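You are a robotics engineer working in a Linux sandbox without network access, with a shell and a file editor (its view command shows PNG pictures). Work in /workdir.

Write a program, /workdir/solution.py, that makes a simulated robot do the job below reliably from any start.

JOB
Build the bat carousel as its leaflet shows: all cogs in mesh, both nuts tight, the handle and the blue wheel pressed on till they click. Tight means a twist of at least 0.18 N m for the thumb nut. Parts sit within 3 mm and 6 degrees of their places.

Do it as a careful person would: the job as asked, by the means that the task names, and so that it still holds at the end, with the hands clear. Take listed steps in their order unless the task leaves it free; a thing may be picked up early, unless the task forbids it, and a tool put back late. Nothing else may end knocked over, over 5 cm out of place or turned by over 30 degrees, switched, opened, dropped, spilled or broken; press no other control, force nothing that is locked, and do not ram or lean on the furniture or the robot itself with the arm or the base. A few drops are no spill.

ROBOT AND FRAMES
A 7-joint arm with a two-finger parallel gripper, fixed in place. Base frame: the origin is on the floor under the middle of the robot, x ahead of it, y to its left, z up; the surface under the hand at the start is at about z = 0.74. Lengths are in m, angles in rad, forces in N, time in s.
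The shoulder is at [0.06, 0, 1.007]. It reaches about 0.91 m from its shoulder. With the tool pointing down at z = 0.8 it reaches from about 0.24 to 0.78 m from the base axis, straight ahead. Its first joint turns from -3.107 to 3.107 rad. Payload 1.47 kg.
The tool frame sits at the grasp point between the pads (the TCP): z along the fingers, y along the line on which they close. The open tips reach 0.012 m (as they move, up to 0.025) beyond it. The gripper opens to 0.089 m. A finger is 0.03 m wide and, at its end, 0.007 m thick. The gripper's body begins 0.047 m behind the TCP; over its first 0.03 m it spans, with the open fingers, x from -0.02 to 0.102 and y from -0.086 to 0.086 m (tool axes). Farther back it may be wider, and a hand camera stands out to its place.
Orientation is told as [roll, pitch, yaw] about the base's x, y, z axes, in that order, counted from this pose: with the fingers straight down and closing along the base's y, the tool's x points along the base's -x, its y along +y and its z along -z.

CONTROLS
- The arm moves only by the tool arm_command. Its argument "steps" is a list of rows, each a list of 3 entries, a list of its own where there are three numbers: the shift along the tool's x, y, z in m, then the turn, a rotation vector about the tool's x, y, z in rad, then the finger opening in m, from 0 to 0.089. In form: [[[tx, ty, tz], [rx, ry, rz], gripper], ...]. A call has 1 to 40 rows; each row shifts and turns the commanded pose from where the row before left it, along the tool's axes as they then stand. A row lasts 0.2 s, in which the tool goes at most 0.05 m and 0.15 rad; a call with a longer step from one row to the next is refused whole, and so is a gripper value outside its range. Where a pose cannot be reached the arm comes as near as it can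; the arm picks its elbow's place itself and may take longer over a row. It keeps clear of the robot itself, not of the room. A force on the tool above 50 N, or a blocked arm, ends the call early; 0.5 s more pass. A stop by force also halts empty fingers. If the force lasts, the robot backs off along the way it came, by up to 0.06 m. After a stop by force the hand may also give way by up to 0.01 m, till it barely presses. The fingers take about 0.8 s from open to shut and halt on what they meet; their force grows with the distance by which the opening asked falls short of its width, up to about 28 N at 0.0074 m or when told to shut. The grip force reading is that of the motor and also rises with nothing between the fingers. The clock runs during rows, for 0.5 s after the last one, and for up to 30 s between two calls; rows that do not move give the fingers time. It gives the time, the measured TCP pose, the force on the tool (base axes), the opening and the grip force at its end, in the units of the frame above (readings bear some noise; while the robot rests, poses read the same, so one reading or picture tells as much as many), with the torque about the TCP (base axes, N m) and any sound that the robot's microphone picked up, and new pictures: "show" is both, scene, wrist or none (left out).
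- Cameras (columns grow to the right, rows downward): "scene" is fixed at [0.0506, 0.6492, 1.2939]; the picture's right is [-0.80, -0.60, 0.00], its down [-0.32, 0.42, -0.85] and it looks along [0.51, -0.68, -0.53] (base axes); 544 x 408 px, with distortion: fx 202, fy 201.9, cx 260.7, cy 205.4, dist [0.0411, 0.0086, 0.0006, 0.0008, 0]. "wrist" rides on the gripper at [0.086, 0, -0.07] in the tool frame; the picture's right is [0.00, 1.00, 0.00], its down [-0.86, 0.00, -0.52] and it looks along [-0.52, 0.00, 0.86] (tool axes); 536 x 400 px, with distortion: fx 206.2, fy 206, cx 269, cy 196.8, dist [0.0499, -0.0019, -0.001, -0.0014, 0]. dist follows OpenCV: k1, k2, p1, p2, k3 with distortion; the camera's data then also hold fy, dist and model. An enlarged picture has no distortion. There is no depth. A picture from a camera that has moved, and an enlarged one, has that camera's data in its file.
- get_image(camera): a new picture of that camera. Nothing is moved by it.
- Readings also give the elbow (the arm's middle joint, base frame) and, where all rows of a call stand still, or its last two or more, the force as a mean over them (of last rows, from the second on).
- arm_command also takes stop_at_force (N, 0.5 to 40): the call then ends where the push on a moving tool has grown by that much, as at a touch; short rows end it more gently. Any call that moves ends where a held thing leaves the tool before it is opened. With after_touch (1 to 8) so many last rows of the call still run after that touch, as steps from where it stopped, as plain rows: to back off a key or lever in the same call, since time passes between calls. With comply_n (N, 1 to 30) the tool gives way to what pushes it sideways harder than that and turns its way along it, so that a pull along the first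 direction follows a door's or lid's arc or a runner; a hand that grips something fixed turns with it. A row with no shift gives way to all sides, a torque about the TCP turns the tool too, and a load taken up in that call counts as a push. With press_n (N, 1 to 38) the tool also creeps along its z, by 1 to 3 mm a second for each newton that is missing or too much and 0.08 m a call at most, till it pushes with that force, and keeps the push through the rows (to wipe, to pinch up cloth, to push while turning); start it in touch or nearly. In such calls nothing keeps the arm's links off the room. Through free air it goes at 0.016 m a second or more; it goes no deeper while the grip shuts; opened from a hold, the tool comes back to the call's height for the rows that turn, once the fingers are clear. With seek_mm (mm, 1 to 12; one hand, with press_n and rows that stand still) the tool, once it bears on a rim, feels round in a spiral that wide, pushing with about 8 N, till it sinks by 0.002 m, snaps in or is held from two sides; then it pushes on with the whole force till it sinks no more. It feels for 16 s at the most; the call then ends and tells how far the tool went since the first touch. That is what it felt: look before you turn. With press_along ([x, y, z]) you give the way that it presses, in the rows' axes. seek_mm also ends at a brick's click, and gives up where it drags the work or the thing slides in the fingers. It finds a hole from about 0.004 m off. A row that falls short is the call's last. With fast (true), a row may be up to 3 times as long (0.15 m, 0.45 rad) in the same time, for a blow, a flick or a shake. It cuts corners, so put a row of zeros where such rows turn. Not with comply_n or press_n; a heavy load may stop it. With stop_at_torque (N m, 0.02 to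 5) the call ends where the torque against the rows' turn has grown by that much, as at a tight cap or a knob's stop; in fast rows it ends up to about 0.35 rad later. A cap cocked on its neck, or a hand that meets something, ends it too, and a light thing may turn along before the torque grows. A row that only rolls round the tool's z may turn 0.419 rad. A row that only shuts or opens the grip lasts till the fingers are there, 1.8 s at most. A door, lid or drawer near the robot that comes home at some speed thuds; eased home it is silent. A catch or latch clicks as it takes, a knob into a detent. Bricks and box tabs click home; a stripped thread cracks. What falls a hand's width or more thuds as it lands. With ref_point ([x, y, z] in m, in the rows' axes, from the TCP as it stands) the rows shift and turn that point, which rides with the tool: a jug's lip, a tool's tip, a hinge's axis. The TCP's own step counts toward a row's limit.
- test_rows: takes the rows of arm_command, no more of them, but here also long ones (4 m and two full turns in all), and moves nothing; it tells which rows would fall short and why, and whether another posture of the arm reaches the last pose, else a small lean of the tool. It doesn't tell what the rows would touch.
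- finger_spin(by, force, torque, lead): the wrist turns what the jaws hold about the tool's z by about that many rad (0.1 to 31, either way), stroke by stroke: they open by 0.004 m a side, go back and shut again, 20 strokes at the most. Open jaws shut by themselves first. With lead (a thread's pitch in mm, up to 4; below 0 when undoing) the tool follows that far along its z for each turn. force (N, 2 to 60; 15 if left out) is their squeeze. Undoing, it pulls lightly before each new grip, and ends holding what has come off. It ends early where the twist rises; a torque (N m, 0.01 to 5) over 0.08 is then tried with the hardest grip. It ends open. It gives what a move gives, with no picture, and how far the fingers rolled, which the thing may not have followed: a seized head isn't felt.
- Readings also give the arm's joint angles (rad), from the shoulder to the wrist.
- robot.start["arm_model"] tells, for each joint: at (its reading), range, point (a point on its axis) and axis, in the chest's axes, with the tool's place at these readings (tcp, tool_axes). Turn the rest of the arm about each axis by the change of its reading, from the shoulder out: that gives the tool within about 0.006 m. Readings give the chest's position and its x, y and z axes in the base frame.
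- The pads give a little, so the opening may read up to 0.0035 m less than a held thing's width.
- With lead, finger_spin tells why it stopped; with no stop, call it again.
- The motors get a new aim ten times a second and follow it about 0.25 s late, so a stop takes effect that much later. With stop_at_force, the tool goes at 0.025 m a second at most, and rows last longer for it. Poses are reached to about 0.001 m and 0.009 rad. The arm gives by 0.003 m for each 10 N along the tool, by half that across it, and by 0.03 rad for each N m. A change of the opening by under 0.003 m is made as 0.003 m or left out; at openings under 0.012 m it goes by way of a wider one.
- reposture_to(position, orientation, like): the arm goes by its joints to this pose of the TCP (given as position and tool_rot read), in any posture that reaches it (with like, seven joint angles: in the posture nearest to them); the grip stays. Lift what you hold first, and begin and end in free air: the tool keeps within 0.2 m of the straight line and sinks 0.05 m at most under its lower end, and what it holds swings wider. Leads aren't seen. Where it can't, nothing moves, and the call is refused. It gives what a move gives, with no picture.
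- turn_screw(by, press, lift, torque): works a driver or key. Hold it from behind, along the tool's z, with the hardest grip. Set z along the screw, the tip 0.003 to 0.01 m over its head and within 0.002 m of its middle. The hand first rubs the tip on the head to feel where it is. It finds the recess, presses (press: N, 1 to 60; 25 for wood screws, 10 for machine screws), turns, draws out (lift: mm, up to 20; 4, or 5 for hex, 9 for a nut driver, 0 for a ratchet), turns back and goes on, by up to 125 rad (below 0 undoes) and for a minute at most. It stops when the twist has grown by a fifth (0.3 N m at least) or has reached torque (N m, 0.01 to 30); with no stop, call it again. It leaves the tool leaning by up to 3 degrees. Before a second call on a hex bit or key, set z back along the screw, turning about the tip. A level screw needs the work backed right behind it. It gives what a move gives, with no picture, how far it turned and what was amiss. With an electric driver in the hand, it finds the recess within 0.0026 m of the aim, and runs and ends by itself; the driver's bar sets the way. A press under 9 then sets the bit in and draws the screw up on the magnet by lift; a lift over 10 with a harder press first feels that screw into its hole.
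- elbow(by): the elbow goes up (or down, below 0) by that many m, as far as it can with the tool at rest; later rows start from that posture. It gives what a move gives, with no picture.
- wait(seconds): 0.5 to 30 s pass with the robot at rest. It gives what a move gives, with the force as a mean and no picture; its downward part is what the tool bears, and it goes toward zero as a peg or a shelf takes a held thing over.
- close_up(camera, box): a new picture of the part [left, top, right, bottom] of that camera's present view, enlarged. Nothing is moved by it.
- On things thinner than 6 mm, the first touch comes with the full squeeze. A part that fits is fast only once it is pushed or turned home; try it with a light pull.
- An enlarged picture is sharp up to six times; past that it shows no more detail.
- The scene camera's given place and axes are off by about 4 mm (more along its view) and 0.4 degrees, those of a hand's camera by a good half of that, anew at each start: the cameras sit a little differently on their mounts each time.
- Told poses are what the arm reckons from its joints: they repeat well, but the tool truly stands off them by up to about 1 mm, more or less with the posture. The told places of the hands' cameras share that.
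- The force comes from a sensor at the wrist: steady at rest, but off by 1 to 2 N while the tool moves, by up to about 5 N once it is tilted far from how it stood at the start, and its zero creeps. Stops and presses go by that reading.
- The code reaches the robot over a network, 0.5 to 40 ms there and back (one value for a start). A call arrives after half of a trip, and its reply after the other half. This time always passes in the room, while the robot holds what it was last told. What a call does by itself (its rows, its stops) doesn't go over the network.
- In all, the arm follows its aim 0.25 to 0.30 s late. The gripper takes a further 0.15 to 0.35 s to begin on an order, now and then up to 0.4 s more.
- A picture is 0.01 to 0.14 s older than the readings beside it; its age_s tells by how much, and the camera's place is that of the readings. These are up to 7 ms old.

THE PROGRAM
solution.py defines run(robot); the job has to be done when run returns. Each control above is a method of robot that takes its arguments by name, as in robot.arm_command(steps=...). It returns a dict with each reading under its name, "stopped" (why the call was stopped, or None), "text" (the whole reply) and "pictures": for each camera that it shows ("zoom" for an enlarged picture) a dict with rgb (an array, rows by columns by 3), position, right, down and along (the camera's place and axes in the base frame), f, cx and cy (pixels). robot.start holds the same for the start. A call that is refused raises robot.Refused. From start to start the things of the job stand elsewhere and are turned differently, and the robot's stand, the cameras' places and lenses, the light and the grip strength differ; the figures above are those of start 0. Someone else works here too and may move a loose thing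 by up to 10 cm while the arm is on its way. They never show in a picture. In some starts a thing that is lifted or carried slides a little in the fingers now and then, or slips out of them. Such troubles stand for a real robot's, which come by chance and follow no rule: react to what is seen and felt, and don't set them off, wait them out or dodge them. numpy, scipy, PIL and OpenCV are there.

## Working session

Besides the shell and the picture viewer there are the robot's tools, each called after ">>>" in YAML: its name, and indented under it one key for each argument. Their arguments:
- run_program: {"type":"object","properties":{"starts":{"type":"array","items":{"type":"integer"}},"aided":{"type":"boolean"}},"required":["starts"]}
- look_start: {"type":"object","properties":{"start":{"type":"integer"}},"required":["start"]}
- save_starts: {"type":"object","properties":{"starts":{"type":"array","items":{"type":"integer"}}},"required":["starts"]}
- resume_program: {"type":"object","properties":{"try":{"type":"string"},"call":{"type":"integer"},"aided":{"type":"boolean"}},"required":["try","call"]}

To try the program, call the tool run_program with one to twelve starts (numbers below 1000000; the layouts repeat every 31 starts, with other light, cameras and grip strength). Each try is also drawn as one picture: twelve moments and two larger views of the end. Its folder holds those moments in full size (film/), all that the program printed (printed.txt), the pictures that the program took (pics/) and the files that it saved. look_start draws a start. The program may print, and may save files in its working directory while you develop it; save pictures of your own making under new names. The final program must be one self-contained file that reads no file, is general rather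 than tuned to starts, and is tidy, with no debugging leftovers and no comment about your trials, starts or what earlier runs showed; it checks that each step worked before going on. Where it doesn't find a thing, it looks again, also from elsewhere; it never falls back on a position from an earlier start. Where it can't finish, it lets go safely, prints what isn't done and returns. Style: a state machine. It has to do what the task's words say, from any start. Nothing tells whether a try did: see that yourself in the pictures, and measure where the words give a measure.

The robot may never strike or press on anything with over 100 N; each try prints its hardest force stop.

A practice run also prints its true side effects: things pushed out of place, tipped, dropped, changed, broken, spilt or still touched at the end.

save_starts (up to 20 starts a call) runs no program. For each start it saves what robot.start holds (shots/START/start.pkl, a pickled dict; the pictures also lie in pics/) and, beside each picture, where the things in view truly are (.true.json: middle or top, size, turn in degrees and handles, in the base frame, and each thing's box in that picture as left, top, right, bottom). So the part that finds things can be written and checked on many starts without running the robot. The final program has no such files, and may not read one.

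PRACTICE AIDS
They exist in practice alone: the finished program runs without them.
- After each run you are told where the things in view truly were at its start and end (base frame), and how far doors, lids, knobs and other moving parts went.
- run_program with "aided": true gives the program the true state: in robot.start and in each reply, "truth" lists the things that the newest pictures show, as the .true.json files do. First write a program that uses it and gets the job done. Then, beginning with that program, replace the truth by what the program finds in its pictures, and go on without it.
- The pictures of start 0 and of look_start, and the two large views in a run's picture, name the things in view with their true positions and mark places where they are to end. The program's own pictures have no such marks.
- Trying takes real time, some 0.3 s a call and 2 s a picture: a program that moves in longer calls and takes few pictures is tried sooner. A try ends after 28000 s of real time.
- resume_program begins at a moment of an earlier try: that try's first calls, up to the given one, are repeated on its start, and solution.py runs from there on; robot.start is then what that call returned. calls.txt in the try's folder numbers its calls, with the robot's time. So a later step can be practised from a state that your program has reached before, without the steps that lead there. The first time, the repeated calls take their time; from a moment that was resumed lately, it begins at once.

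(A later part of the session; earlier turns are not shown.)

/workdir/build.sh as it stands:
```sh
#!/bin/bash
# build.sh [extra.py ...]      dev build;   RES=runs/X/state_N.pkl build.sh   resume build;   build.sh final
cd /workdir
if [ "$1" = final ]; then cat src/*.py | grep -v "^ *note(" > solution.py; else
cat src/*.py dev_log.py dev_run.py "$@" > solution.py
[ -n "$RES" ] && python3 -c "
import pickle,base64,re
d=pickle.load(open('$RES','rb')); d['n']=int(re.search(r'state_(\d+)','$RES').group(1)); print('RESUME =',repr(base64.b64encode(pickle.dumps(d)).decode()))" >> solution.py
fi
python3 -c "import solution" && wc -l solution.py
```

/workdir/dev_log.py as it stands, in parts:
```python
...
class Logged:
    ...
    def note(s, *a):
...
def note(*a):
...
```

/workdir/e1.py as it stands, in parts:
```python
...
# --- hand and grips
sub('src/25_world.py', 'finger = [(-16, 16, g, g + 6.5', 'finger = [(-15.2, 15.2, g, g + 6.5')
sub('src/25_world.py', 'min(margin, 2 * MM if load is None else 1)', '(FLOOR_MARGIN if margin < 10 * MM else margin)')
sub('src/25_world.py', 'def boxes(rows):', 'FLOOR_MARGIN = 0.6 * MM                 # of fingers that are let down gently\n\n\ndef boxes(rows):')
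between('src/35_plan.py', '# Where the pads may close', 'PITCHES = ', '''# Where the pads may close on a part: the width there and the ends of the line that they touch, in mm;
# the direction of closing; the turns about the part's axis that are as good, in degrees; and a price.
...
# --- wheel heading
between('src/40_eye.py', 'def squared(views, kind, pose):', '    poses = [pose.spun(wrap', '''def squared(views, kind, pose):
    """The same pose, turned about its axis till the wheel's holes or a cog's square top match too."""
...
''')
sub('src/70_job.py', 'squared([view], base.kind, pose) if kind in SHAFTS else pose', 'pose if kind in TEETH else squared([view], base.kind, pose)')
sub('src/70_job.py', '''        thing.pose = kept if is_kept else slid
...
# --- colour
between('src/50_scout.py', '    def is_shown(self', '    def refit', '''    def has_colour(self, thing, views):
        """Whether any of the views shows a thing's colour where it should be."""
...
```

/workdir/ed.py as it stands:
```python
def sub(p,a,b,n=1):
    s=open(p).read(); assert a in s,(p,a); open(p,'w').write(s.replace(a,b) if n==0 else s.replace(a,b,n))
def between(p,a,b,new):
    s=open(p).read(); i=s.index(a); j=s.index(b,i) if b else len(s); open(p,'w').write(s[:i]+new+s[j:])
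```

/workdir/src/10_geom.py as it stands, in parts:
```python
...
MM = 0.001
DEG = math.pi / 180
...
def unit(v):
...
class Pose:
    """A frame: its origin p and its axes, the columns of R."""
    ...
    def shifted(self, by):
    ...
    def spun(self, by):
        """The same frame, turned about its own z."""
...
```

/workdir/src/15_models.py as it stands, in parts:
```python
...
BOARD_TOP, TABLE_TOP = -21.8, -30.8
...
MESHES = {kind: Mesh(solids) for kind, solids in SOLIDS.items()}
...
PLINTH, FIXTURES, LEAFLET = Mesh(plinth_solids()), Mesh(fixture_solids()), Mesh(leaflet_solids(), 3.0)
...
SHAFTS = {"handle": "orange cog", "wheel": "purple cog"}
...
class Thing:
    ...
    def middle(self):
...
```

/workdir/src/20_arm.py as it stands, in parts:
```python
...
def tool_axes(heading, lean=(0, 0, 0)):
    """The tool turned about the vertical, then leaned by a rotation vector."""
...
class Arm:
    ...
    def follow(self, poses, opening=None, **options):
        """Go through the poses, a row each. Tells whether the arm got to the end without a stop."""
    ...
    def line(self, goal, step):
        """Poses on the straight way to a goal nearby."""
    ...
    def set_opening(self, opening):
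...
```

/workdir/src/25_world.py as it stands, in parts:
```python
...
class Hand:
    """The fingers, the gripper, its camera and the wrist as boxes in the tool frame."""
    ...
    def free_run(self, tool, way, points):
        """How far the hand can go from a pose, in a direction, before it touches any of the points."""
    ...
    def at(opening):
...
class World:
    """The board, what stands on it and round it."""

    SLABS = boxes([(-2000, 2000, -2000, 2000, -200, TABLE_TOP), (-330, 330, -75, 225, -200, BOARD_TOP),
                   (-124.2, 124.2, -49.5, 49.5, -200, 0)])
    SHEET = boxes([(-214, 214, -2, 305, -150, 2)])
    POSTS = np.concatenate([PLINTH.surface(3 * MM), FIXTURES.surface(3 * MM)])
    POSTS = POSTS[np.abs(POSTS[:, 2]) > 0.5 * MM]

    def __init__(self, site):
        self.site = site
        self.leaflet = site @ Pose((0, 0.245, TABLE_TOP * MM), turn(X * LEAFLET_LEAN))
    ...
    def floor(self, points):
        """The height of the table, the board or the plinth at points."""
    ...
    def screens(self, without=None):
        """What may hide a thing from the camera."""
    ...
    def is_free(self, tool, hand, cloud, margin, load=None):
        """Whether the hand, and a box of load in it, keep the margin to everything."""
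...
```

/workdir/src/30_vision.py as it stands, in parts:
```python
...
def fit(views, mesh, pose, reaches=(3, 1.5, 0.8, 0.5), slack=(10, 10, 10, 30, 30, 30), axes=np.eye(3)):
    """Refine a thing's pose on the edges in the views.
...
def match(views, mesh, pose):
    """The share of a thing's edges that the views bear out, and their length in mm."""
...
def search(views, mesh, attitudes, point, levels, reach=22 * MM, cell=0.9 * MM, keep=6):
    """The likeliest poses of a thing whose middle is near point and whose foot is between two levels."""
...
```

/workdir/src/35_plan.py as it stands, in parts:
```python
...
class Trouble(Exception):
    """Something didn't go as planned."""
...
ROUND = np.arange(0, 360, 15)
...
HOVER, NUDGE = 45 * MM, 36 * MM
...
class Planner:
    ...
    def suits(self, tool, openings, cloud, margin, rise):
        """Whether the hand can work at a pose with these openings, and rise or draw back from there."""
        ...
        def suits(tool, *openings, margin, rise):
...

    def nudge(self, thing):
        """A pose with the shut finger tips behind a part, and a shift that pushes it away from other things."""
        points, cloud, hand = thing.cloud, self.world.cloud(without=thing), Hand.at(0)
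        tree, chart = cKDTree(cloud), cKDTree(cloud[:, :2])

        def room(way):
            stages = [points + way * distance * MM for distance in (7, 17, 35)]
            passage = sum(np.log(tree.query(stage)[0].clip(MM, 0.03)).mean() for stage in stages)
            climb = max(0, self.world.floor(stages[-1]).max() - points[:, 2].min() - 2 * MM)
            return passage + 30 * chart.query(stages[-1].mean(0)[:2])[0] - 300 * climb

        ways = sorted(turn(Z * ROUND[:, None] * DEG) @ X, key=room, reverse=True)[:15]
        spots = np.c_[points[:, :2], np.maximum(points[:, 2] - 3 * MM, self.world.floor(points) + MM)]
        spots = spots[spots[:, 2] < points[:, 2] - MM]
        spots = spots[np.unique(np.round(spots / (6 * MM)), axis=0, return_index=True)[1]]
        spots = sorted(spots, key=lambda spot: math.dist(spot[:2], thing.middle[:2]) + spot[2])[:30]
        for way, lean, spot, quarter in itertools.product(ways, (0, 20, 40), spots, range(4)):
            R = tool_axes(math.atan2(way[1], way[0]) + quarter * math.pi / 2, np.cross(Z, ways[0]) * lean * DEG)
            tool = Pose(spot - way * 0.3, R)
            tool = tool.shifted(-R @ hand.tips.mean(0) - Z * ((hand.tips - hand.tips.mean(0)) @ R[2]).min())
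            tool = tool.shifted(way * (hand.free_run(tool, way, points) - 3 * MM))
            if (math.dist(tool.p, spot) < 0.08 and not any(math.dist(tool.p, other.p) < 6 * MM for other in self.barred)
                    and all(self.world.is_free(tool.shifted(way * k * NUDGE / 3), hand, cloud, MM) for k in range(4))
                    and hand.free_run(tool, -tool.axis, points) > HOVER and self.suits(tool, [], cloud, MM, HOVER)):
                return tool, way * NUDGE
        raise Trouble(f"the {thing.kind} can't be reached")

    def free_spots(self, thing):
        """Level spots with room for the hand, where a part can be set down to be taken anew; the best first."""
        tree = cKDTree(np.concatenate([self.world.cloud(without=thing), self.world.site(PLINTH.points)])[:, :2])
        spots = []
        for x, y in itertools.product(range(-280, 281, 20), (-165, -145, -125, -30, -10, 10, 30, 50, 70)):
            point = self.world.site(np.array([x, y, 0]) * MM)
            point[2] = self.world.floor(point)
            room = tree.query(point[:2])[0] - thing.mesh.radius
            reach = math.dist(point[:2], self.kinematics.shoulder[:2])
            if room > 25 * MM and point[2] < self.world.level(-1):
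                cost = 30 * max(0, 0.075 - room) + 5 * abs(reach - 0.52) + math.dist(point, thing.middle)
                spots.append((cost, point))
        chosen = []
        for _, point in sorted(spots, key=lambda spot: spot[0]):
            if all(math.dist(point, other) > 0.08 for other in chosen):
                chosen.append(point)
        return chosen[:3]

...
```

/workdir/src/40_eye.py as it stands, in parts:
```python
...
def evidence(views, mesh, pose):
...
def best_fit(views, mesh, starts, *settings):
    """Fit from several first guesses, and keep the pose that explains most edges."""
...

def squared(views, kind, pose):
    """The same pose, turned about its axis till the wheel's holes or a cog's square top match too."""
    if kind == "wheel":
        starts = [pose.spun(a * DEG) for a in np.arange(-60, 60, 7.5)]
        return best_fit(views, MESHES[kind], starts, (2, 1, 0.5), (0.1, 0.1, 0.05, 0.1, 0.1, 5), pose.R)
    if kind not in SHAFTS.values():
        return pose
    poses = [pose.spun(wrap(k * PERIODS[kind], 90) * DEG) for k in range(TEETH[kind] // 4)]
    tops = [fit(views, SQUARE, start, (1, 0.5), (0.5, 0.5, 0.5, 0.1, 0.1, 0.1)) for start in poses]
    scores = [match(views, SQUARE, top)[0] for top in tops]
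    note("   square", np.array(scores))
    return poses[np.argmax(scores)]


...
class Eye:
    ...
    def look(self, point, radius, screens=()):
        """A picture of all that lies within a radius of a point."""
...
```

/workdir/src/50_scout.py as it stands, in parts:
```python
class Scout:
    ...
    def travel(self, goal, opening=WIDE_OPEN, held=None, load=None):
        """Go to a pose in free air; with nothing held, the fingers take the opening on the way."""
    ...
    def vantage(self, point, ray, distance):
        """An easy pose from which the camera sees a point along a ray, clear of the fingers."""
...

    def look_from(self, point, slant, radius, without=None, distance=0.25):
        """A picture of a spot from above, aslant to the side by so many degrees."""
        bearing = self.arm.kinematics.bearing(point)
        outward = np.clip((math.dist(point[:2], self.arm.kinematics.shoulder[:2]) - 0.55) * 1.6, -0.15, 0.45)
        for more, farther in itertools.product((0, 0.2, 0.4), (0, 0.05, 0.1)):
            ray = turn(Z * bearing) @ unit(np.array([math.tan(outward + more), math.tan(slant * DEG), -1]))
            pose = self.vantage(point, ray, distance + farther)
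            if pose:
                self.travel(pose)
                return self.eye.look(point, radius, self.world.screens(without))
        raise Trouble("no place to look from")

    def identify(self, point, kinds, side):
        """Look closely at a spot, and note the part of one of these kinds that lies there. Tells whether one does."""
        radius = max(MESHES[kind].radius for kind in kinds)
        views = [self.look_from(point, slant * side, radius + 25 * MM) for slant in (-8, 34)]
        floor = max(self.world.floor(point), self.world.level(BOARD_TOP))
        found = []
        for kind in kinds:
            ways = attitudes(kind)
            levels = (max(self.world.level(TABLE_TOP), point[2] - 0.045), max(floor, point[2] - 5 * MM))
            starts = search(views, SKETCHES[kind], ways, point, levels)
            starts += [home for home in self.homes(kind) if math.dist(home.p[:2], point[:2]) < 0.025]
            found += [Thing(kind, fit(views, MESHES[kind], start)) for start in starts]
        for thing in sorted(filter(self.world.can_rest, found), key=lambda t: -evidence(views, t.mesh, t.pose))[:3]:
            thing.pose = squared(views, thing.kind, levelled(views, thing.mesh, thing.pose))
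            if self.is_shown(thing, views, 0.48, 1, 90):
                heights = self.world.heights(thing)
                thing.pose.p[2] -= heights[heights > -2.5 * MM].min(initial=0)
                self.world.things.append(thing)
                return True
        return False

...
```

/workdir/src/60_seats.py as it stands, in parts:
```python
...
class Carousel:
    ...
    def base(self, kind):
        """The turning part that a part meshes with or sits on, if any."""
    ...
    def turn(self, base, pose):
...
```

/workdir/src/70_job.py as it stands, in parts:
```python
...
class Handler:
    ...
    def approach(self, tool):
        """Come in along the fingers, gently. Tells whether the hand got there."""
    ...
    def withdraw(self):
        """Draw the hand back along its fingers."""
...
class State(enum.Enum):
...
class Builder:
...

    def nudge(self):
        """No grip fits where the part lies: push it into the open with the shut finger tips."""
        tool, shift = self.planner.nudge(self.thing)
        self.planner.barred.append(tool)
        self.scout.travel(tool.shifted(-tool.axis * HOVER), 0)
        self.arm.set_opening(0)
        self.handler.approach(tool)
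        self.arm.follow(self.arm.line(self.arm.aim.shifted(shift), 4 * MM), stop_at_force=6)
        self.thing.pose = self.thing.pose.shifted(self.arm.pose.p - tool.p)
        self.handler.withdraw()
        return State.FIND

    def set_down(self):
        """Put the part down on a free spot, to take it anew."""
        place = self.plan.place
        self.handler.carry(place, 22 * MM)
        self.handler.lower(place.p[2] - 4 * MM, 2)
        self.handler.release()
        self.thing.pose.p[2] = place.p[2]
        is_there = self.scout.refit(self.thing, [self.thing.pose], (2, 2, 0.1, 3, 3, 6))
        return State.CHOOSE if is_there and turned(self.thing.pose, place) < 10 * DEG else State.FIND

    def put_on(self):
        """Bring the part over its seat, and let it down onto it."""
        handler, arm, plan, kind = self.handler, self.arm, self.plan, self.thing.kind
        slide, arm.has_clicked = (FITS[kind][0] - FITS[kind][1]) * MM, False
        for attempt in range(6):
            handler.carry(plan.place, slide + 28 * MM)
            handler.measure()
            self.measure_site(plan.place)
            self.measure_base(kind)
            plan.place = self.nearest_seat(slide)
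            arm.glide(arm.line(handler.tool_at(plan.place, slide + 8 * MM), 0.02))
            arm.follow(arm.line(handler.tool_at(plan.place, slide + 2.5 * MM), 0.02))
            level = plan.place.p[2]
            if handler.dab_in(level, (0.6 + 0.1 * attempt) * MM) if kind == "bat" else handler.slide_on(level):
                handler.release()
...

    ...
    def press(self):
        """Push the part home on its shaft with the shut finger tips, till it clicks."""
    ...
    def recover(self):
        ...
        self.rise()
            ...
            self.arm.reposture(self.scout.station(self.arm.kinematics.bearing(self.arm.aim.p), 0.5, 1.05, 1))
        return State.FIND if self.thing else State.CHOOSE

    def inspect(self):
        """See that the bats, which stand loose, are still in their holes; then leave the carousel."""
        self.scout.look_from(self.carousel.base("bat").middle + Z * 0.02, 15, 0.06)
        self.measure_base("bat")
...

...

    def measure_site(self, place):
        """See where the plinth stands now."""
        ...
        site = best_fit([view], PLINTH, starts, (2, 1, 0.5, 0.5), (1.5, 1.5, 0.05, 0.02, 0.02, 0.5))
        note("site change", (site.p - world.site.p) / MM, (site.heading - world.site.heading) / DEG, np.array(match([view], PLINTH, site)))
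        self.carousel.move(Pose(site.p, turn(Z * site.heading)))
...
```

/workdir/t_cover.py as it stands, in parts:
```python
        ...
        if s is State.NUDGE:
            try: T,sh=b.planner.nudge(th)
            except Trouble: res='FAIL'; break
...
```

View /workdir/v/m.png

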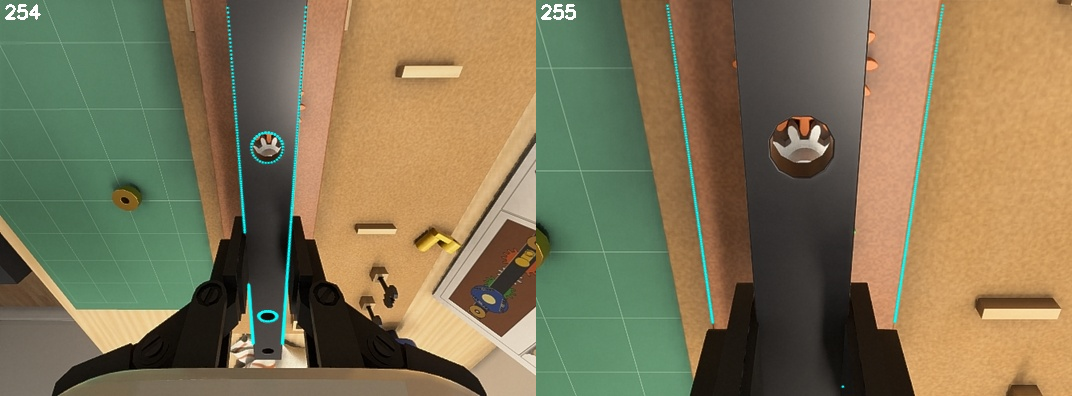

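```bash
cd /workdir && python3 - <<'E'
from ed import *
between('src/70_job.py','    def measure_site(','        note("site change"','''    def measure_site(self, point, radius):
        """See where the plinth stands now; it is taken to have jumped only where that fits plainly better."""
        world = self.world
        views = [self.scout.eye.look(np.r_[point[:2], world.site.p[2]], radius, world.screens()[:-2])]
        settings = (2, 1, 0.5, 0.5), (1.5, 1.5, 0.05, 0.02, 0.02, 0.5)
        starts = [world.site.shifted(np.array([x, y, 0]) * MM) for x in (0, -3, 3) for y in (0, -3, 3)]
        site, jumped = fit(views, PLINTH, world.site, *settings), best_fit(views, PLINTH, starts, *settings)
        if evidence(views, PLINTH, jumped) > 1.15 * evidence(views, PLINTH, site) + 10:
            site = jumped
''')
sub('src/70_job.py','np.array(match([view], PLINTH, site)))','np.array(match(views, PLINTH, site)), site is jumped)')
sub('src/70_job.py','self.measure_site(plan.place)','self.measure_site(plan.place.p, 0.09)')
sub('src/70_job.py','''        return State.FIND if self.thing else State.CHOOSE
''','''        self.scout.go_and_see(self.world.site.p, 15)
        self.measure_site(self.world.site.p, 0.14)
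        return State.FIND if self.thing else State.CHOOSE
''')
sub('src/70_job.py','self.scout.look_from(self.carousel.base("bat").middle + Z * 0.02, 15, 0.06)','self.scout.go_and_see(self.carousel.base("bat").middle + Z * 0.02, 15)')
between('src/50_scout.py','    def look_from(','    def identify(','''    def go_and_see(self, point, slant):
        """Bring the camera over a spot, aslant to the side by so many degrees."""
        bearing = self.arm.kinematics.bearing(point)
        outward = np.clip((math.dist(point[:2], self.arm.kinematics.shoulder[:2]) - 0.55) * 1.6, -0.15, 0.45)
        for more, distance in itertools.product((0, 0.2, 0.4), (0.25, 0.3, 0.35)):
            ray = turn(Z * bearing) @ unit(np.array([math.tan(outward + more), math.tan(slant * DEG), -1]))
            pose = self.vantage(point, ray, distance)
            if pose:
                return self.travel(pose)
        raise Trouble("no place to look from")

    def look_from(self, point, slant, radius):
        self.go_and_see(point, slant)
        return self.eye.look(point, radius, self.world.screens())

''')
E
for s in 21 26 29; do python3 lg.py 030_start$s | grep -B4 "arm was stopped" | cut -c1-260; echo; done
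```

```text
grip kept [0.33 0.27 0. ] [-0.61 0.14 -1.01]
 shown handle [95.5 185.3 37.6] tilt 89.4 head -153.7 0.63/105 pic 498 true [0, 0, -1] tilt 90 yaw 172
== set_down handle (after call 498)
 #499 arm {n19, sum: [-377.7, -141.6, -11.8], g: 1.9} -> [0.684, 0.0972, 0.824] F [1.3, 0.1, -1.2] gap 0.0024 stop@ 5: the held thing left the tool; the commanded pose is now the measured one
TROUBLE the arm was stopped on its way
--
grip kept [-0.03 0.02 0.02] [-0.37 0.13 -1.23]
 shown handle [42.6 175.0 37.8] tilt 90.7 head -105.8 0.72/192 pic 516 true [0, -1, 0] tilt 90 yaw 173
== put_on handle (after call 516)
 #517 arm {n24, sum: [-24.4, -169.4, 31.1], g: 26.3} -> [0.6504, 0.0645, 0.8476] F [1.5, 0.2, -2.3] gap 0.0258 stop@ 8: the held thing left the tool; the commanded pose is now the measured one
TROUBLE the arm was stopped on its way

grip kept [ 0.07 0.3 -0.01] [ 0.37 -0.22 0.55]
 shown handle [108.8 200.1 37.1] tilt 90.7 head -167.7 0.71/93 pic 453 true [0, 1, 1] tilt 90 yaw 174
== set_down handle (after call 453)
 #454 arm {n21, sum: [-404.8, -101.3, -19.1], g: 1.9} -> [0.6385, 0.1959, 0.8203] F [-0.4, -0.2, 0.3] gap 0.0023 stop@ 10: the held thing left the tool; the commanded pose is now the measured one
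TROUBLE the arm was stopped on its way
--
grip kept [ 0.42 -0.08 0.02] [-0. -0.7 -0.46]
 shown handle [-62.8 132.7 43.6] tilt 113.1 head -140.9 0.73/215 pic 471 true [0, 0, -1] tilt 114 yaw -167
== put_on handle (after call 471)
 #472 arm {n28, sum: [47.2, -132.3, -50.7], g: 26.3} -> [0.6269, 0.1292, 0.892] F [-1.1, 0.0, -0.1] gap 0.0265 heard: thud | stop@ 8: the held thing left the tool; the commanded pose is now the measured one
TROUBLE the arm was stopped on its way

grip kept [-0.87 0.34 -0.05] [-0.25 0.56 0.05]
 shown spacer [47.1 164.4 28.0] tilt 0.5 head 92.4 0.78/73 pic 287 true [1, 2, 1] tilt 180 yaw -141
== put_on spacer (after call 287)
 #288 arm {n11, sum: [-158.5, 64.8, -44.0], g: 5.9} -> [0.5661, 0.0218, 0.8651] F [0.5, 0.1, 0.3] gap 0.0064 stop@ 7: the held thing left the tool; the commanded pose is now the measured one
TROUBLE the arm was stopped on its way
```

```bash
cd /workdir && python3 lg.py 030_start22 "DROPPED bridge" -c -n | grep -v "elbow {" | cut -c1-180 | head -30; echo; python3 lg.py 030_start24 "DROPPED" "choose.*bridge" -c -n | grep -v "elbow {" | cut -c1-180 | grep -B6 -A3 "met something" | head -40
```

```text
DROPPED bridge near [-1.3 62.2 63.4] tilt 0.4 head -179.9
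TROUBLE dropped on purpose
== recover bridge (after call 349)
== find bridge (after call 351)
 shown bridge [5.7 73.9 -22.0] tilt 0.0 head -180.0 0.61/1473 pic 362 true [-1, 10, 1] tilt 0 yaw 180
== nudge bridge (after call 362)
== find bridge (after call 368)
 shown bridge [9.5 69.1 -22.0] tilt 0.0 head 179.7 0.62/1472 pic 375 true [0, 10, 1] tilt 0 yaw -180
== nudge bridge (after call 375)
 #380 arm {n9, saf: 6, g: 0.0} -> [0.6308, 0.1266, 0.7751] F [2.8, -1.8, 0.0] gap 0.0 stop@ 9: FORCE
== find bridge (after call 381)
 shown bridge [9.2 67.7 -22.3] tilt 0.0 head 179.9 0.82/1349 pic 388 true [-1, -1, 1] tilt 0 yaw -180
== nudge bridge (after call 388)
 #393 arm {n9, saf: 6, g: 0.0} -> [0.6323, 0.1427, 0.7752] F [2.6, -1.5, -0.3] gap 0.0 stop@ 9: FORCE
== find bridge (after call 394)
 shown bridge [22.8 65.6 -22.3] tilt 0.0 head -178.0 0.82/1349 pic 401 true [-1, -1, 1] tilt 0 yaw -180
== nudge bridge (after call 401)
== find bridge (after call 407)
 shown bridge [23.8 64.9 -22.3] tilt 0.0 head -178.1 0.80/1347 pic 414 true [-1, 0, 1] tilt 0 yaw -180
== nudge bridge (after call 414)
== find bridge (after call 420)
 shown bridge [23.7 64.8 -22.3] tilt 0.0 head -178.1 0.82/1347 pic 427 true [-1, 0, 1] tilt 0 yaw -180
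== nudge bridge (after call 427)
== find bridge (after call 433)
 shown bridge [32.3 64.1 -22.2] tilt 0.0 head -177.8 0.82/1208 pic 440 true [0, -1, 1] tilt 0 yaw 180
== nudge bridge (after call 440)
== find bridge (after call 446)
 shown bridge [33.1 64.1 -22.4] tilt 0.0 head -177.7 0.83/1212 pic 458 true [0, -1, 1] tilt 0 yaw 180
== nudge bridge (after call 458)
== find bridge (after call 464)

== check spacer (after call 219)
 shown spacer [103.7 -1.6 -0.0] tilt 0.3 head 120.9 0.83/85 pic 220 true [-1, -1, 0] tilt 0 yaw 170
== choose (call 220) spacer direct=False w18 open32 cost 5.16 lean 60->30 tip [-4.96 -1.33 13.61] cpu 0.8
== pick spacer (after call 220)
 shown spacer [-279.9 230.9 -21.9] tilt 89.9 head 75.1 0.82/113 pic 222 true [0, -1, 0] tilt 90 yaw 105
 #224 arm {n12, saf: 5, g: 31.9} -> [0.7613, 0.2496, 0.7698] F [1.2, -0.6, 0.8] gap 0.032 stop@ 10: FORCE
TROUBLE the fingers met something on their way to the spacer
== recover spacer (after call 225)
== find spacer (after call 227)
 shown spacer [-280.4 256.1 -22.6] tilt 90.0 head 89.7 0.72/221 pic 235 true [0, -2, 1] tilt 90 yaw 90
== choose (call 235) spacer direct=False w18 open32 cost 7.16 lean 60->30 tip [ 5.13 -0. 11.39] cpu 0.8
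== pick spacer (after call 235)
 shown spacer [-279.9 256.2 -21.9] tilt 90.0 head 89.7 0.81/113 pic 237 true [-1, -1, 0] tilt 90 yaw 90
 #239 arm {n13, saf: 5, g: 31.9} -> [0.7613, 0.2504, 0.7694] F [0.7, -0.7, 1.0] gap 0.032 stop@ 11: FORCE
TROUBLE the fingers met something on their way to the spacer
== recover spacer (after call 240)
== find spacer (after call 242)
 shown spacer [-280.1 256.0 -22.3] tilt 90.0 head 89.8 0.74/222 pic 249 true [0, -1, 0] tilt 90 yaw 90
```

```bash
cd /workdir && python3 - <<'E'
import re,glob,collections
for f in sorted(glob.glob('runs/02[346]_start*/log.txt')+glob.glob('runs/030_start*/log.txt'),key=lambda f:(int(re.search(r'start(\d+)',f).group(1)),f)):
    out=[]; cur=''; n=0
    for l in open(f):
        m=re.match(r'== choose \(call \d+\) (.*) direct=\w+ (w\d+)',l)
        if m: n+=1; cur=f'{n}:{m.group(1)} {m.group(2)}'
        if 'left the tool' in l or 'has slipped out' in l and (not out or not out[-1].startswith(cur)): out.append(cur+' OUT')
        if l.startswith('grip SLID'): out.append(cur+' slid')
    print(f[5:-8],n,out)
E
```

```text
023_start0 7 []
024_start1 23 []
026_start1 14 []
024_start2 16 []
026_start2 15 ['1:orange cog w10 slid']
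024_start3 15 []
024_start4 16 ['6:spacer w18 OUT', '8:bridge w22 slid', '11:handle w14 slid']
024_start5 15 []
024_start6 20 ['13:bat w6 OUT', '17:bat w6 OUT', '20:bat w6 OUT']
026_start6 15 ['6:spacer w18 OUT']
024_start7 16 ['14:bat w6 OUT']
024_start8 23 ['12:wheel w58 OUT', '14:wheel w58 OUT', '17:wheel w58 slid', '18:bat w6 OUT', '21:bat w6 OUT']
026_start8 17 ['3:green cog w16 OUT', '4:green cog w16 OUT', '13:wheel w58 slid', '13:wheel w58 OUT', '14:wheel w58 slid']
024_start9 15 ['12:bat w6 OUT']
024_start10 16 ['1:orange cog w10 slid']
024_start11 16 ['3:green cog w16 OUT', '8:spacer w18 slid']
024_start12 6 []
026_start12 15 []
026_start13 15 ['6:spacer w18 OUT']
026_start14 15 []
026_start15 15 ['7:bridge w22 slid']
026_start16 17 []
030_start16 17 ['6:spacer w18 slid', '9:bridge w22 slid', '10:bridge w22 slid', '17:bridge w22 slid']
026_start17 15 []
026_start18 16 ['9:nut w27 OUT', '11:handle w14 slid']
026_start19 15 []
030_start19 20 []
030_start20 22 []
030_start21 29 ['12:spacer w18 slid', '15:bridge w22 slid', '18:handle w14 OUT', '19:handle w38 OUT', '22:bat w6 OUT', '23:bat w6 slid', '27:bat w6 slid']
030_start22 14 []
030_start23 22 ['21:bat w6 OUT', '22:bat w6 slid']
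030_start24 21 ['11:bridge w22 slid', '13:bridge w22 OUT', '21:bridge w22 slid']
030_start25 31 ['11:bridge w22 slid', '11:bridge w22 slid', '12:nut w27 slid', '17:handle w38 slid']
030_start26 27 ['9:spacer w18 slid', '14:spacer w18 slid', '19:handle w14 OUT', '20:handle w38 OUT', '27:bat w6 slid']
030_start27 18 []
030_start28 19 ['10:bridge w22 slid', '10:bridge w22 slid']
030_start29 24 ['6:purple cog w10 OUT', '11:spacer w18 OUT', '16:bridge w22 slid', '16:bridge w22 slid', '17:bridge w22 slid', '19:bridge w22 slid', '19:bridge w22 slid', '20:bridge w22 slid', '21:bridge w22 slid', '22:bridge w22 slid', '22:bridge w22 slid', '23:bridge w22 slid', '23:bridge w22 slid', '23:bridge w22 slid', '23:bridge w22 slid', '24:bridge w22 slid', '24:bridge w22 slid', '24:bridge w22 slid']
```

```bash
cd /workdir && python3 lg.py 030_start29 -c -n | grep -v "elbow {" | grep -B9 -A6 "didn't come up" | cut -c1-190; echo;  python3 lg.py 030_start25 -c -n | grep -v "elbow {" | grep -B12 -A14 "can't be reached" | cut -c1-170
```

```text
 square [0.11 0.06 0.04]
 square [0.11 0.06 0.04]
 square [0.11 0.06 0.04]
 square [0.43 0.46 0.64]
 shown purple cog [-65.4 85.6 -1.2] tilt 79.2 head 69.7 0.61/828 pic 191 true [1, 1, 0] tilt 79 yaw -70
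== choose (call 191) purple cog direct=False w10 open24 cost 4.74 lean 20->25 tip [ 1.2 0.69 36.8 ] cpu 1.3
== pick purple cog (after call 191)
 shown purple cog [-65.5 86.1 -1.2] tilt 79.2 head 69.6 0.69/408 pic 193 true [1, 1, 0] tilt 79 yaw -70
 #197 arm {n4, saf: 12, g: 0.0} -> [0.5849, 0.1843, 0.8161] F [0.3, 0.0, -0.4] gap 0.0 stop@ 4: the held thing left the tool; the commanded pose is now the measured one
TROUBLE the purple cog didn't come up
== recover purple cog (after call 197)
== find purple cog (after call 199)
 square [0.66 0.37 0.44]
 shown purple cog [-65.4 80.9 -2.1] tilt 74.1 head 81.8 0.63/854 pic 206 true [1, 0, -1] tilt 74 yaw -79
== choose (call 206) purple cog direct=False w10 open19 cost 2.27 lean 16->17 tip [-1.93 -0.52 41. ] cpu 4.0
== pick purple cog (after call 206)

grip kept [-0.12 0.02 -0. ] [ 0.23 0.43 -0.24]
 shown bat [78.2 -5.9 117.2] tilt 0.3 head 74.9 0.68/126 pic 851 true [-1, 0, 1] tilt 1 yaw 179
site change [ 0.77 -0.41 0.01] 0.27 [ 0.72 426.67]
base change [-0.26 0.25 -0.01] -0.1 [ 0.84 376.49]
 #856 arm {n16, saf: 2, g: 0.0} -> [0.5348, 0.0919, 0.8878] F [-0.3, 0.4, 0.2] gap 0.0061 stop@ 14: FORCE
 left 0.02
 #857 arm {n4, saf: 4, g: 0.0} -> [0.5354, 0.0915, 0.8879] F [-0.3, 0.3, 0.3] gap 0.0061 stop@ 4: FORCE
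 left 0.12
== check bat (after call 859)
base change [-0.18 -0.08 -0.01] 0.09 [ 0.83 356.13]
 shown bat [78.2 -5.5 78.3] tilt 0.4 head 74.3 0.86/113 pic 861 true [-2, 1, 0] tilt 0 yaw 180
== nudge bat (after call 861)
TROUBLE the bat can't be reached
== recover bat (after call 861)
== find bat (after call 863)
 shown bat [159.9 148.8 -21.8] tilt 4.2 head -0.3 0.68/271 pic 870 true [-1, -1, 1] tilt 4 yaw 0
== choose (call 870) bat direct=True w6 open20 cost 1.34 lean 11->7 tip [ 0.73 0. 19.95] cpu 0.2
== pick bat (after call 870)
 shown bat [160.5 148.6 -21.7] tilt 4.2 head -0.1 0.86/131 pic 872 true [-1, 0, 1] tilt 4 yaw 0
grip kept [ 0.01 0.02 -0.01] [ 0.44 -0.45 0.29]
 shown bat [160.1 149.3 28.2] tilt 3.4 head 0.2 0.68/123 pic 878 true [-1, 0, 1] tilt 4 yaw -0
== put_on bat (after call 878)
grip kept [-0.14 0.31 -0.01] [-0.82 -0.28 -0.07]
 shown bat [42.3 -15.5 118.1] tilt 0.9 head 134.6 0.72/126 pic 880 true [-1, 0, 1] tilt 1 yaw -1
site change [ 0.15 0.74 -0. ] -0.25 [ 0.76 264.49]
base change [ 0.64 -0.3 0.02] 0.18 [ 0.82 355.09]
 #885 arm {n15, saf: 2, g: 0.0} -> [0.5243, 0.1268, 0.8926] F [-0.2, 0.5, 0.4] gap 0.0061 stop@ 15: FORCE
```

```bash
cd /workdir; for r in runs/024_start* runs/026_start* runs/030_start*; do python3 lg.py ${r#runs/} -c -n | awk -v r=${r#runs/} '/== choose/{if(s)print s; s=""; if($0~/handle/){sub(/== choose \(call [0-9]+\) handle direct=/,""); sub(/cpu.*/,""); s=r" "$0}} s&&/left the tool/{s=s" OUT"} s&&/SLID/{s=s" SLID"$3$4$5} s&&/DROPPED/{s=s" DROP"} s&&/slipped/{s=s" SLIPPED"} END{if(s)print s}'; done | cut -c1-150
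```

```text
024_start1 True w38 open52 cost 9.52 lean 30->60 tip [ 9.85 -3.24 0.34] 
024_start10 False w14 open23 cost 3.01 lean 9->9 tip [0.21 0.77 7. ] 
024_start10 True w38 open52 cost 8.32 lean 59->30 tip [ 9.17 -8.79 5.35] 
024_start11 True w38 open47 cost 10.81 lean 30->60 tip [ 9.73 -4.28 0.94] 
024_start2 False w14 open28 cost 2.53 lean 6->7 tip [-5. 5.6 7. ] 
024_start2 True w38 open52 cost 9.52 lean 30->60 tip [ 9.85 -3.24 0.34] 
024_start3 False w14 open28 cost 2.53 lean 7->7 tip [-5. 4.4 7. ] 
024_start3 True w38 open52 cost 8.39 lean 61->30 tip [ 9.17 -8.79 5.35] 
024_start4 False w14 open28 cost 2.60 lean 8->7 tip [-5. 5.6 7. ]  SLID[0.71-0.03
024_start4 True w38 open52 cost 8.35 lean 59->30 tip [ 9.17 -8.79 5.35] 
024_start5 False w14 open28 cost 2.22 lean 7->7 tip [-5. 4.4 7. ] 
024_start5 True w38 open52 cost 9.11 lean 38->53 tip [ 9.7 -4.47 0.85] 
024_start6 True w38 open52 cost 8.34 lean 60->30 tip [ 9.17 -8.79 5.35] 
024_start7 False w14 open28 cost 2.22 lean 7->7 tip [-5. 5.6 7. ] 
024_start7 True w38 open52 cost 9.46 lean 30->60 tip [ 9.85 -3.24 0.34] 
024_start8 True w38 open52 cost 10.30 lean 31->60 tip [ 9.73 -4.28 0.94] 
024_start9 True w38 open45 cost 11.24 lean 39->53 tip [10.25 -5.45 1.58] 
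026_start1 True w38 open52 cost 8.87 lean 37->53 tip [ 9.93 -2.58 -0.61] 
026_start12 False w38 open52 cost 2.90 lean 1->1 tip [10.93 5.56 15. ] 
026_start12 True w38 open52 cost 6.85 lean 60->30 tip [ 9.46 -6.41 1.19] 
026_start13 True w18 open32 cost 0.82 lean 0->0 tip [0. 0. 1.4] 
026_start14 False w38 open52 cost 2.39 lean 1->1 tip [10.93 5.56 10. ] 
026_start14 True w38 open52 cost 8.82 lean 38->53 tip [ 9.93 -2.58 -0.61] 
026_start15 False w14 open28 cost 2.50 lean 9->9 tip [-3.69 5.54 7. ] 
026_start15 True w38 open52 cost 6.80 lean 59->30 tip [ 9.46 -6.41 1.19] 
026_start17 False w14 open28 cost 2.41 lean 7->7 tip [-5. 6.8 7. ] 
026_start17 True w38 open52 cost 7.37 lean 60->30 tip [ 9.39 -7.01 2.23] 
026_start18 False w14 open28 cost 2.18 lean 6->7 tip [-5. 6.8 7. ]  SLID[-0.17-0.061.56]
026_start18 True w38 open52 cost 8.84 lean 38->53 tip [ 9.93 -2.58 -0.61] 
026_start19 True w38 open52 cost 8.90 lean 38->53 tip [ 9.93 -2.58 -0.61] 
026_start19 True w38 open52 cost 10.59 lean 31->60 tip [10.25 -3.27 0.34] 
026_start19 True w38 open52 cost 10.89 lean 37->53 tip [ 9.93 -2.58 -0.61] 
026_start19 True w38 open52 cost 12.58 lean 31->60 tip [10.25 -3.27 0.34] 
026_start19 True w38 open52 cost 12.90 lean 38->53 tip [ 9.93 -2.58 -0.61] 
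026_start2 False w14 open28 cost 2.52 lean 7->7 tip [-5. 6.8 7. ] 
026_start2 True w38 open52 cost 8.84 lean 38->53 tip [ 9.93 -2.58 -0.61] 
026_start6 True w38 open52 cost 6.87 lean 60->30 tip [ 9.46 -6.41 1.19] 
026_start8 True w38 open52 cost 8.94 lean 38->53 tip [ 9.82 -3.52 0.12] 
030_start19 True w38 open52 cost 9.73 lean 30->60 tip [10.11 -1.18 -0.86]  DROP
030_start19 True w18 open32 cost 0.80 lean 0->0 tip [0. 0. 2.6] 
030_start20 True w38 open52 cost 8.35 lean 45->45 tip [ 9.77 -3.93 -0.18] 
030_start20 True w18 open27 cost 1.38 lean 6->0 tip [0. 0. 0.2] 
030_start21 False w14 open28 cost 2.50 lean 6->7 tip [-5. 6.8 7. ]  OUT
030_start21 True w38 open45 cost 9.79 lean 61->30 tip [10.25 -8.26 4.31]  OUT
030_start21 True w38 open47 cost 9.97 lean 30->60 tip [ 9.98 -2.21 -0.26] 
030_start23 False w14 open28 cost 2.12 lean 6->7 tip [-5. 6.8 7. ] 
030_start23 True w38 open52 cost 8.82 lean 38->53 tip [ 9.93 -2.58 -0.61] 
030_start25 True w38 open52 cost 10.65 lean 31->60 tip [10.25 -3.27 0.34] 
030_start25 True w38 open52 cost 12.66 lean 31->60 tip [10.25 -3.27 0.34]  DROP
030_start25 False w38 open52 cost 2.77 lean 1->1 tip [11.08 -6.75 0. ]  SLID[-1.36-0.132.53]
030_start25 True w38 open52 cost 7.84 lean 61->30 tip [9.46 6.41 1.19] 
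030_start26 False w14 open28 cost 2.51 lean 6->7 tip [-5. 6.8 7. ]  OUT
030_start26 True w38 open45 cost 13.63 lean 54->60 tip [10.25 -4.31 0.94]  OUT
030_start26 False w38 open52 cost 3.80 lean 18->15 tip [10.49 1.92 10.52] 
030_start26 True w38 open52 cost 6.85 lean 60->30 tip [ 9.46 -6.41 1.19] 
```

```bash
cd /workdir && python3 - <<'E'
from ed import *
sub('src/25_world.py','(-330, 330, -75, 225, -200, BOARD_TOP)','(-332, 332, -77, 227, -200, BOARD_TOP)')
between('src/35_plan.py','    def nudge(self, thing):','    def free_spots(','''    def ways_out(self, thing):
        """Level directions that lead a part away from other things, the best first."""
        points, cloud = thing.cloud, self.world.cloud(without=thing)
        tree, chart = cKDTree(cloud), cKDTree(cloud[:, :2])

        def room(way):
            stages = [points + way * distance * MM for distance in (7, 17, 35)]
            passage = sum(np.log(tree.query(stage)[0].clip(MM, 0.03)).mean() for stage in stages)
            climb = max(0, self.world.floor(stages[-1]).max() - points[:, 2].min() - 2 * MM)
            return passage + 30 * chart.query(stages[-1].mean(0)[:2])[0] - 300 * climb

        return sorted(turn(Z * ROUND[:, None] * DEG) @ X, key=room, reverse=True)[:15]

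    def nudge(self, thing):
        """A pose of the shut finger tips behind a part or over it, the way out, and whether they are over it."""
        hand, cloud, ways = Hand.at(0), self.world.cloud(without=thing), self.ways_out(thing)
        points = thing.cloud[np.argsort(np.linalg.norm(thing.cloud - thing.middle, axis=1))[:1500]]
        spots = np.c_[points[:, :2], np.maximum(points[:, 2] - 3 * MM, self.world.floor(points) + MM)]
        spots = spots[spots[:, 2] < points[:, 2] - MM]
        spots = spots[np.unique(np.round(spots / (6 * MM)), axis=0, return_index=True)[1]]
        spots = sorted(spots, key=lambda spot: math.dist(spot[:2], thing.middle[:2]) + spot[2])[:30]
        manners = (False, True) if len(self.barred) % 2 else (True, False)
        for is_over, way, lean, spot, quarter in itertools.product(manners, ways, (0, 20, 40), spots, range(4)):
            coming = -Z if is_over else way
            R = tool_axes(math.atan2(way[1], way[0]) + quarter * math.pi / 2, np.cross(Z, ways[0]) * lean * DEG)
            tips = hand.tips @ R.T
            tool = Pose(spot - np.r_[tips.mean(0)[:2], tips[:, 2].min()] - coming * 0.3, R)
            tool = tool.shifted(coming * (hand.free_run(tool, coming, points) - 3 * MM))
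            if (math.dist(tool.p, spot) < 0.08 and all(math.dist(tool.p, other.p) > 6 * MM for other in self.barred)
                    and all(self.world.is_free(tool.shifted(way * k * NUDGE / 3), hand, cloud, MM) for k in range(4))
                    and hand.free_run(tool, -tool.axis, points) > HOVER and self.suits(tool, [], cloud, MM, HOVER)):
                return tool, way, is_over
        raise Trouble(f"the {thing.kind} can't be reached")

''')
between('src/70_job.py','    def nudge(self):','    def set_down(','''    def nudge(self):
        """No grip fits where the part lies: push it, or drag it under the finger tips, into the open."""
        arm = self.arm
        tool, way, is_over = self.planner.nudge(self.thing)
        self.planner.barred.append(tool)
        self.scout.travel(tool.shifted(-tool.axis * HOVER), 0)
        arm.set_opening(0)
        self.handler.approach(tool)
        if is_over:
            arm.press(3)
            arm.press(3, arm.line(arm.aim.shifted(way * NUDGE), 3 * MM))
        else:
            arm.follow(arm.line(arm.aim.shifted(way * NUDGE), 4 * MM), stop_at_force=6)
        self.thing.pose = self.thing.pose.shifted((arm.pose.p - tool.p) * [0.5, 0.5, 0])
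        self.handler.withdraw()
        return State.FIND

''')
between('src/40_eye.py','def squared(','    if kind not in SHAFTS.values():','''def squared(views, kind, pose):
    """The same pose, turned about its axis or slid along the bar till holes or a square top match too."""
    if kind == "bridge":
        return best_fit(views, MESHES[kind], [pose @ Pose(X * x * MM) for x in range(-36, 37, 4)], (2, 1, 0.5))
    if kind == "wheel":
        starts = [pose.spun(a * DEG) for a in np.arange(-60, 60, 7.5)]
        return best_fit(views, MESHES[kind], starts, (2, 1, 0.5), (0.1, 0.1, 0.05, 0.1, 0.1, 5), pose.R)
''')
sub('t_cover.py','T,sh=b.planner.nudge(th)','T,sh,_=b.planner.nudge(th); sh=sh*NUDGE')
E
ls runs/030_start22/state* | sed -n 8,14p; RES=runs/030_start22/state_0362.pkl ./build.sh
```

```text
runs/030_start22/state_0247.pkl
runs/030_start22/state_0267.pkl
runs/030_start22/state_0287.pkl
runs/030_start22/state_0306.pkl
runs/030_start22/state_0319.pkl
runs/030_start22/state_0338.pkl
runs/030_start22/state_0362.pkl
2221 solution.py
```

>>> resume_program:
  try: "030_start22"
  call: 362
  aided: true

```text
start 22: the program ran to its end; ended at 1610 s after 234 calls; force stops 0; side effects: none; picture: runs/031_start22/film.png
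truly, at the start (base frame, m): orange cog middle [0.703, 0.466, 0.776], turned 145.0 degrees; white cog middle [0.472, 0.298, 0.76], turned 33.0 degrees; green cog middle [0.526, 0.444, 0.76], turned 152.0 degrees; purple cog middle [0.737, 0.179, 0.779], turned 142.0 degrees; spacer pillar middle [0.606, 0.472, 0.748], turned -4.0 degrees; spacer pillar middle [0.733, 0.259, 0.761], turned 127.0 degrees; bridge bar middle [0.668, 0.12, 0.763], turned -90.0 degrees; flying bat middle [0.693, -0.04, 0.772], turned -90.0 degrees; flying bat middle [0.693, -0.106, 0.772], turned -90.0 degrees; flying bat middle [0.693, -0.172, 0.772], turned -90.0 degrees; thumb nut middle [0.469, -0.099, 0.756], turned 58.0 degrees; thumb nut middle [0.527, -0.166, 0.756], turned -91.0 degrees; winding handle middle [0.732, 0.086, 0.757], turned -130.0 degrees; bat wheel middle [0.749, -0.18, 0.768], turned 24.0 degrees; carousel plinth middle [0.543, 0.12, 0.782], turned -90.0 degrees
truly, at the end (base frame, m): orange cog middle [0.541, 0.176, 0.802], turned 180.0 degrees; white cog middle [0.54, 0.136, 0.783], turned 72.0 degrees; green cog middle [0.541, 0.1, 0.783], turned 117.0 degrees; purple cog middle [0.541, 0.06, 0.802], turned 43.0 degrees; bridge bar middle [0.541, 0.118, 0.8], turned -90.0 degrees; flying bat middle [0.535, 0.04, 0.871], turned -19.0 degrees; flying bat middle [0.525, 0.076, 0.871], turned 43.0 degrees; flying bat middle [0.562, 0.065, 0.871], turned -77.0 degrees; thumb nut middle [0.541, 0.013, 0.811], turned 51.0 degrees; thumb nut middle [0.54, 0.223, 0.811], turned -51.0 degrees; winding handle middle [0.541, 0.186, 0.837], turned -90.0 degrees; bat wheel middle [0.541, 0.06, 0.841], turned 43.0 degrees; carousel plinth middle [0.541, 0.118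, 0.782], turned -90.0 degrees; bat carousel board middle [0.616, 0.119, 0.75], turned -90.0 degrees; bat carousel leaflet middle [0.884, 0.126, 0.873], turned -89.0 degrees
The carousel is built.
parts 14 cpu 90
```

```bash
cd /workdir && python3 lg.py 031_start22 -c -n | grep -v "elbow {" | head -12 | cut -c1-150; ./build.sh && cp -r src src_bak2
```

```text
== nudge bridge (after call 362)
== find bridge (after call 369)
 shown bridge [-5.4 91.5 -22.6] tilt 0.6 head 179.9 0.81/1431 pic 376 true [-1, 0, 1] tilt 0 yaw -180
== choose (call 376) bridge direct=True w22 open36 cost 1.90 lean 1->0 tip [0. 0. 0.8] cpu 0.1
== pick bridge (after call 376)
 shown bridge [-6.3 91.1 -21.0] tilt 0.4 head 180.0 0.81/457 pic 378 true [0, -1, 0] tilt 0 yaw 180
grip kept [-0.35 -0.01 0.08] [-0.05 -1.58 0.1 ]
 shown bridge [-5.6 91.2 29.2] tilt 1.4 head 179.9 0.66/392 pic 384 true [0, -2, -1] tilt 0 yaw -180
== put_on bridge (after call 384)
grip kept [-0.07 -0.13 0.08] [-0.1 -0.06 0.06]
 shown bridge [0.1 0.6 88.7] tilt 0.1 head -180.0 0.67/371 pic 386 true [-1, -1, 0] tilt 1 yaw 180
site change [-0.85 0. -0.01] -0.38 [ 0.61 261.49] False
2220 solution.py
```

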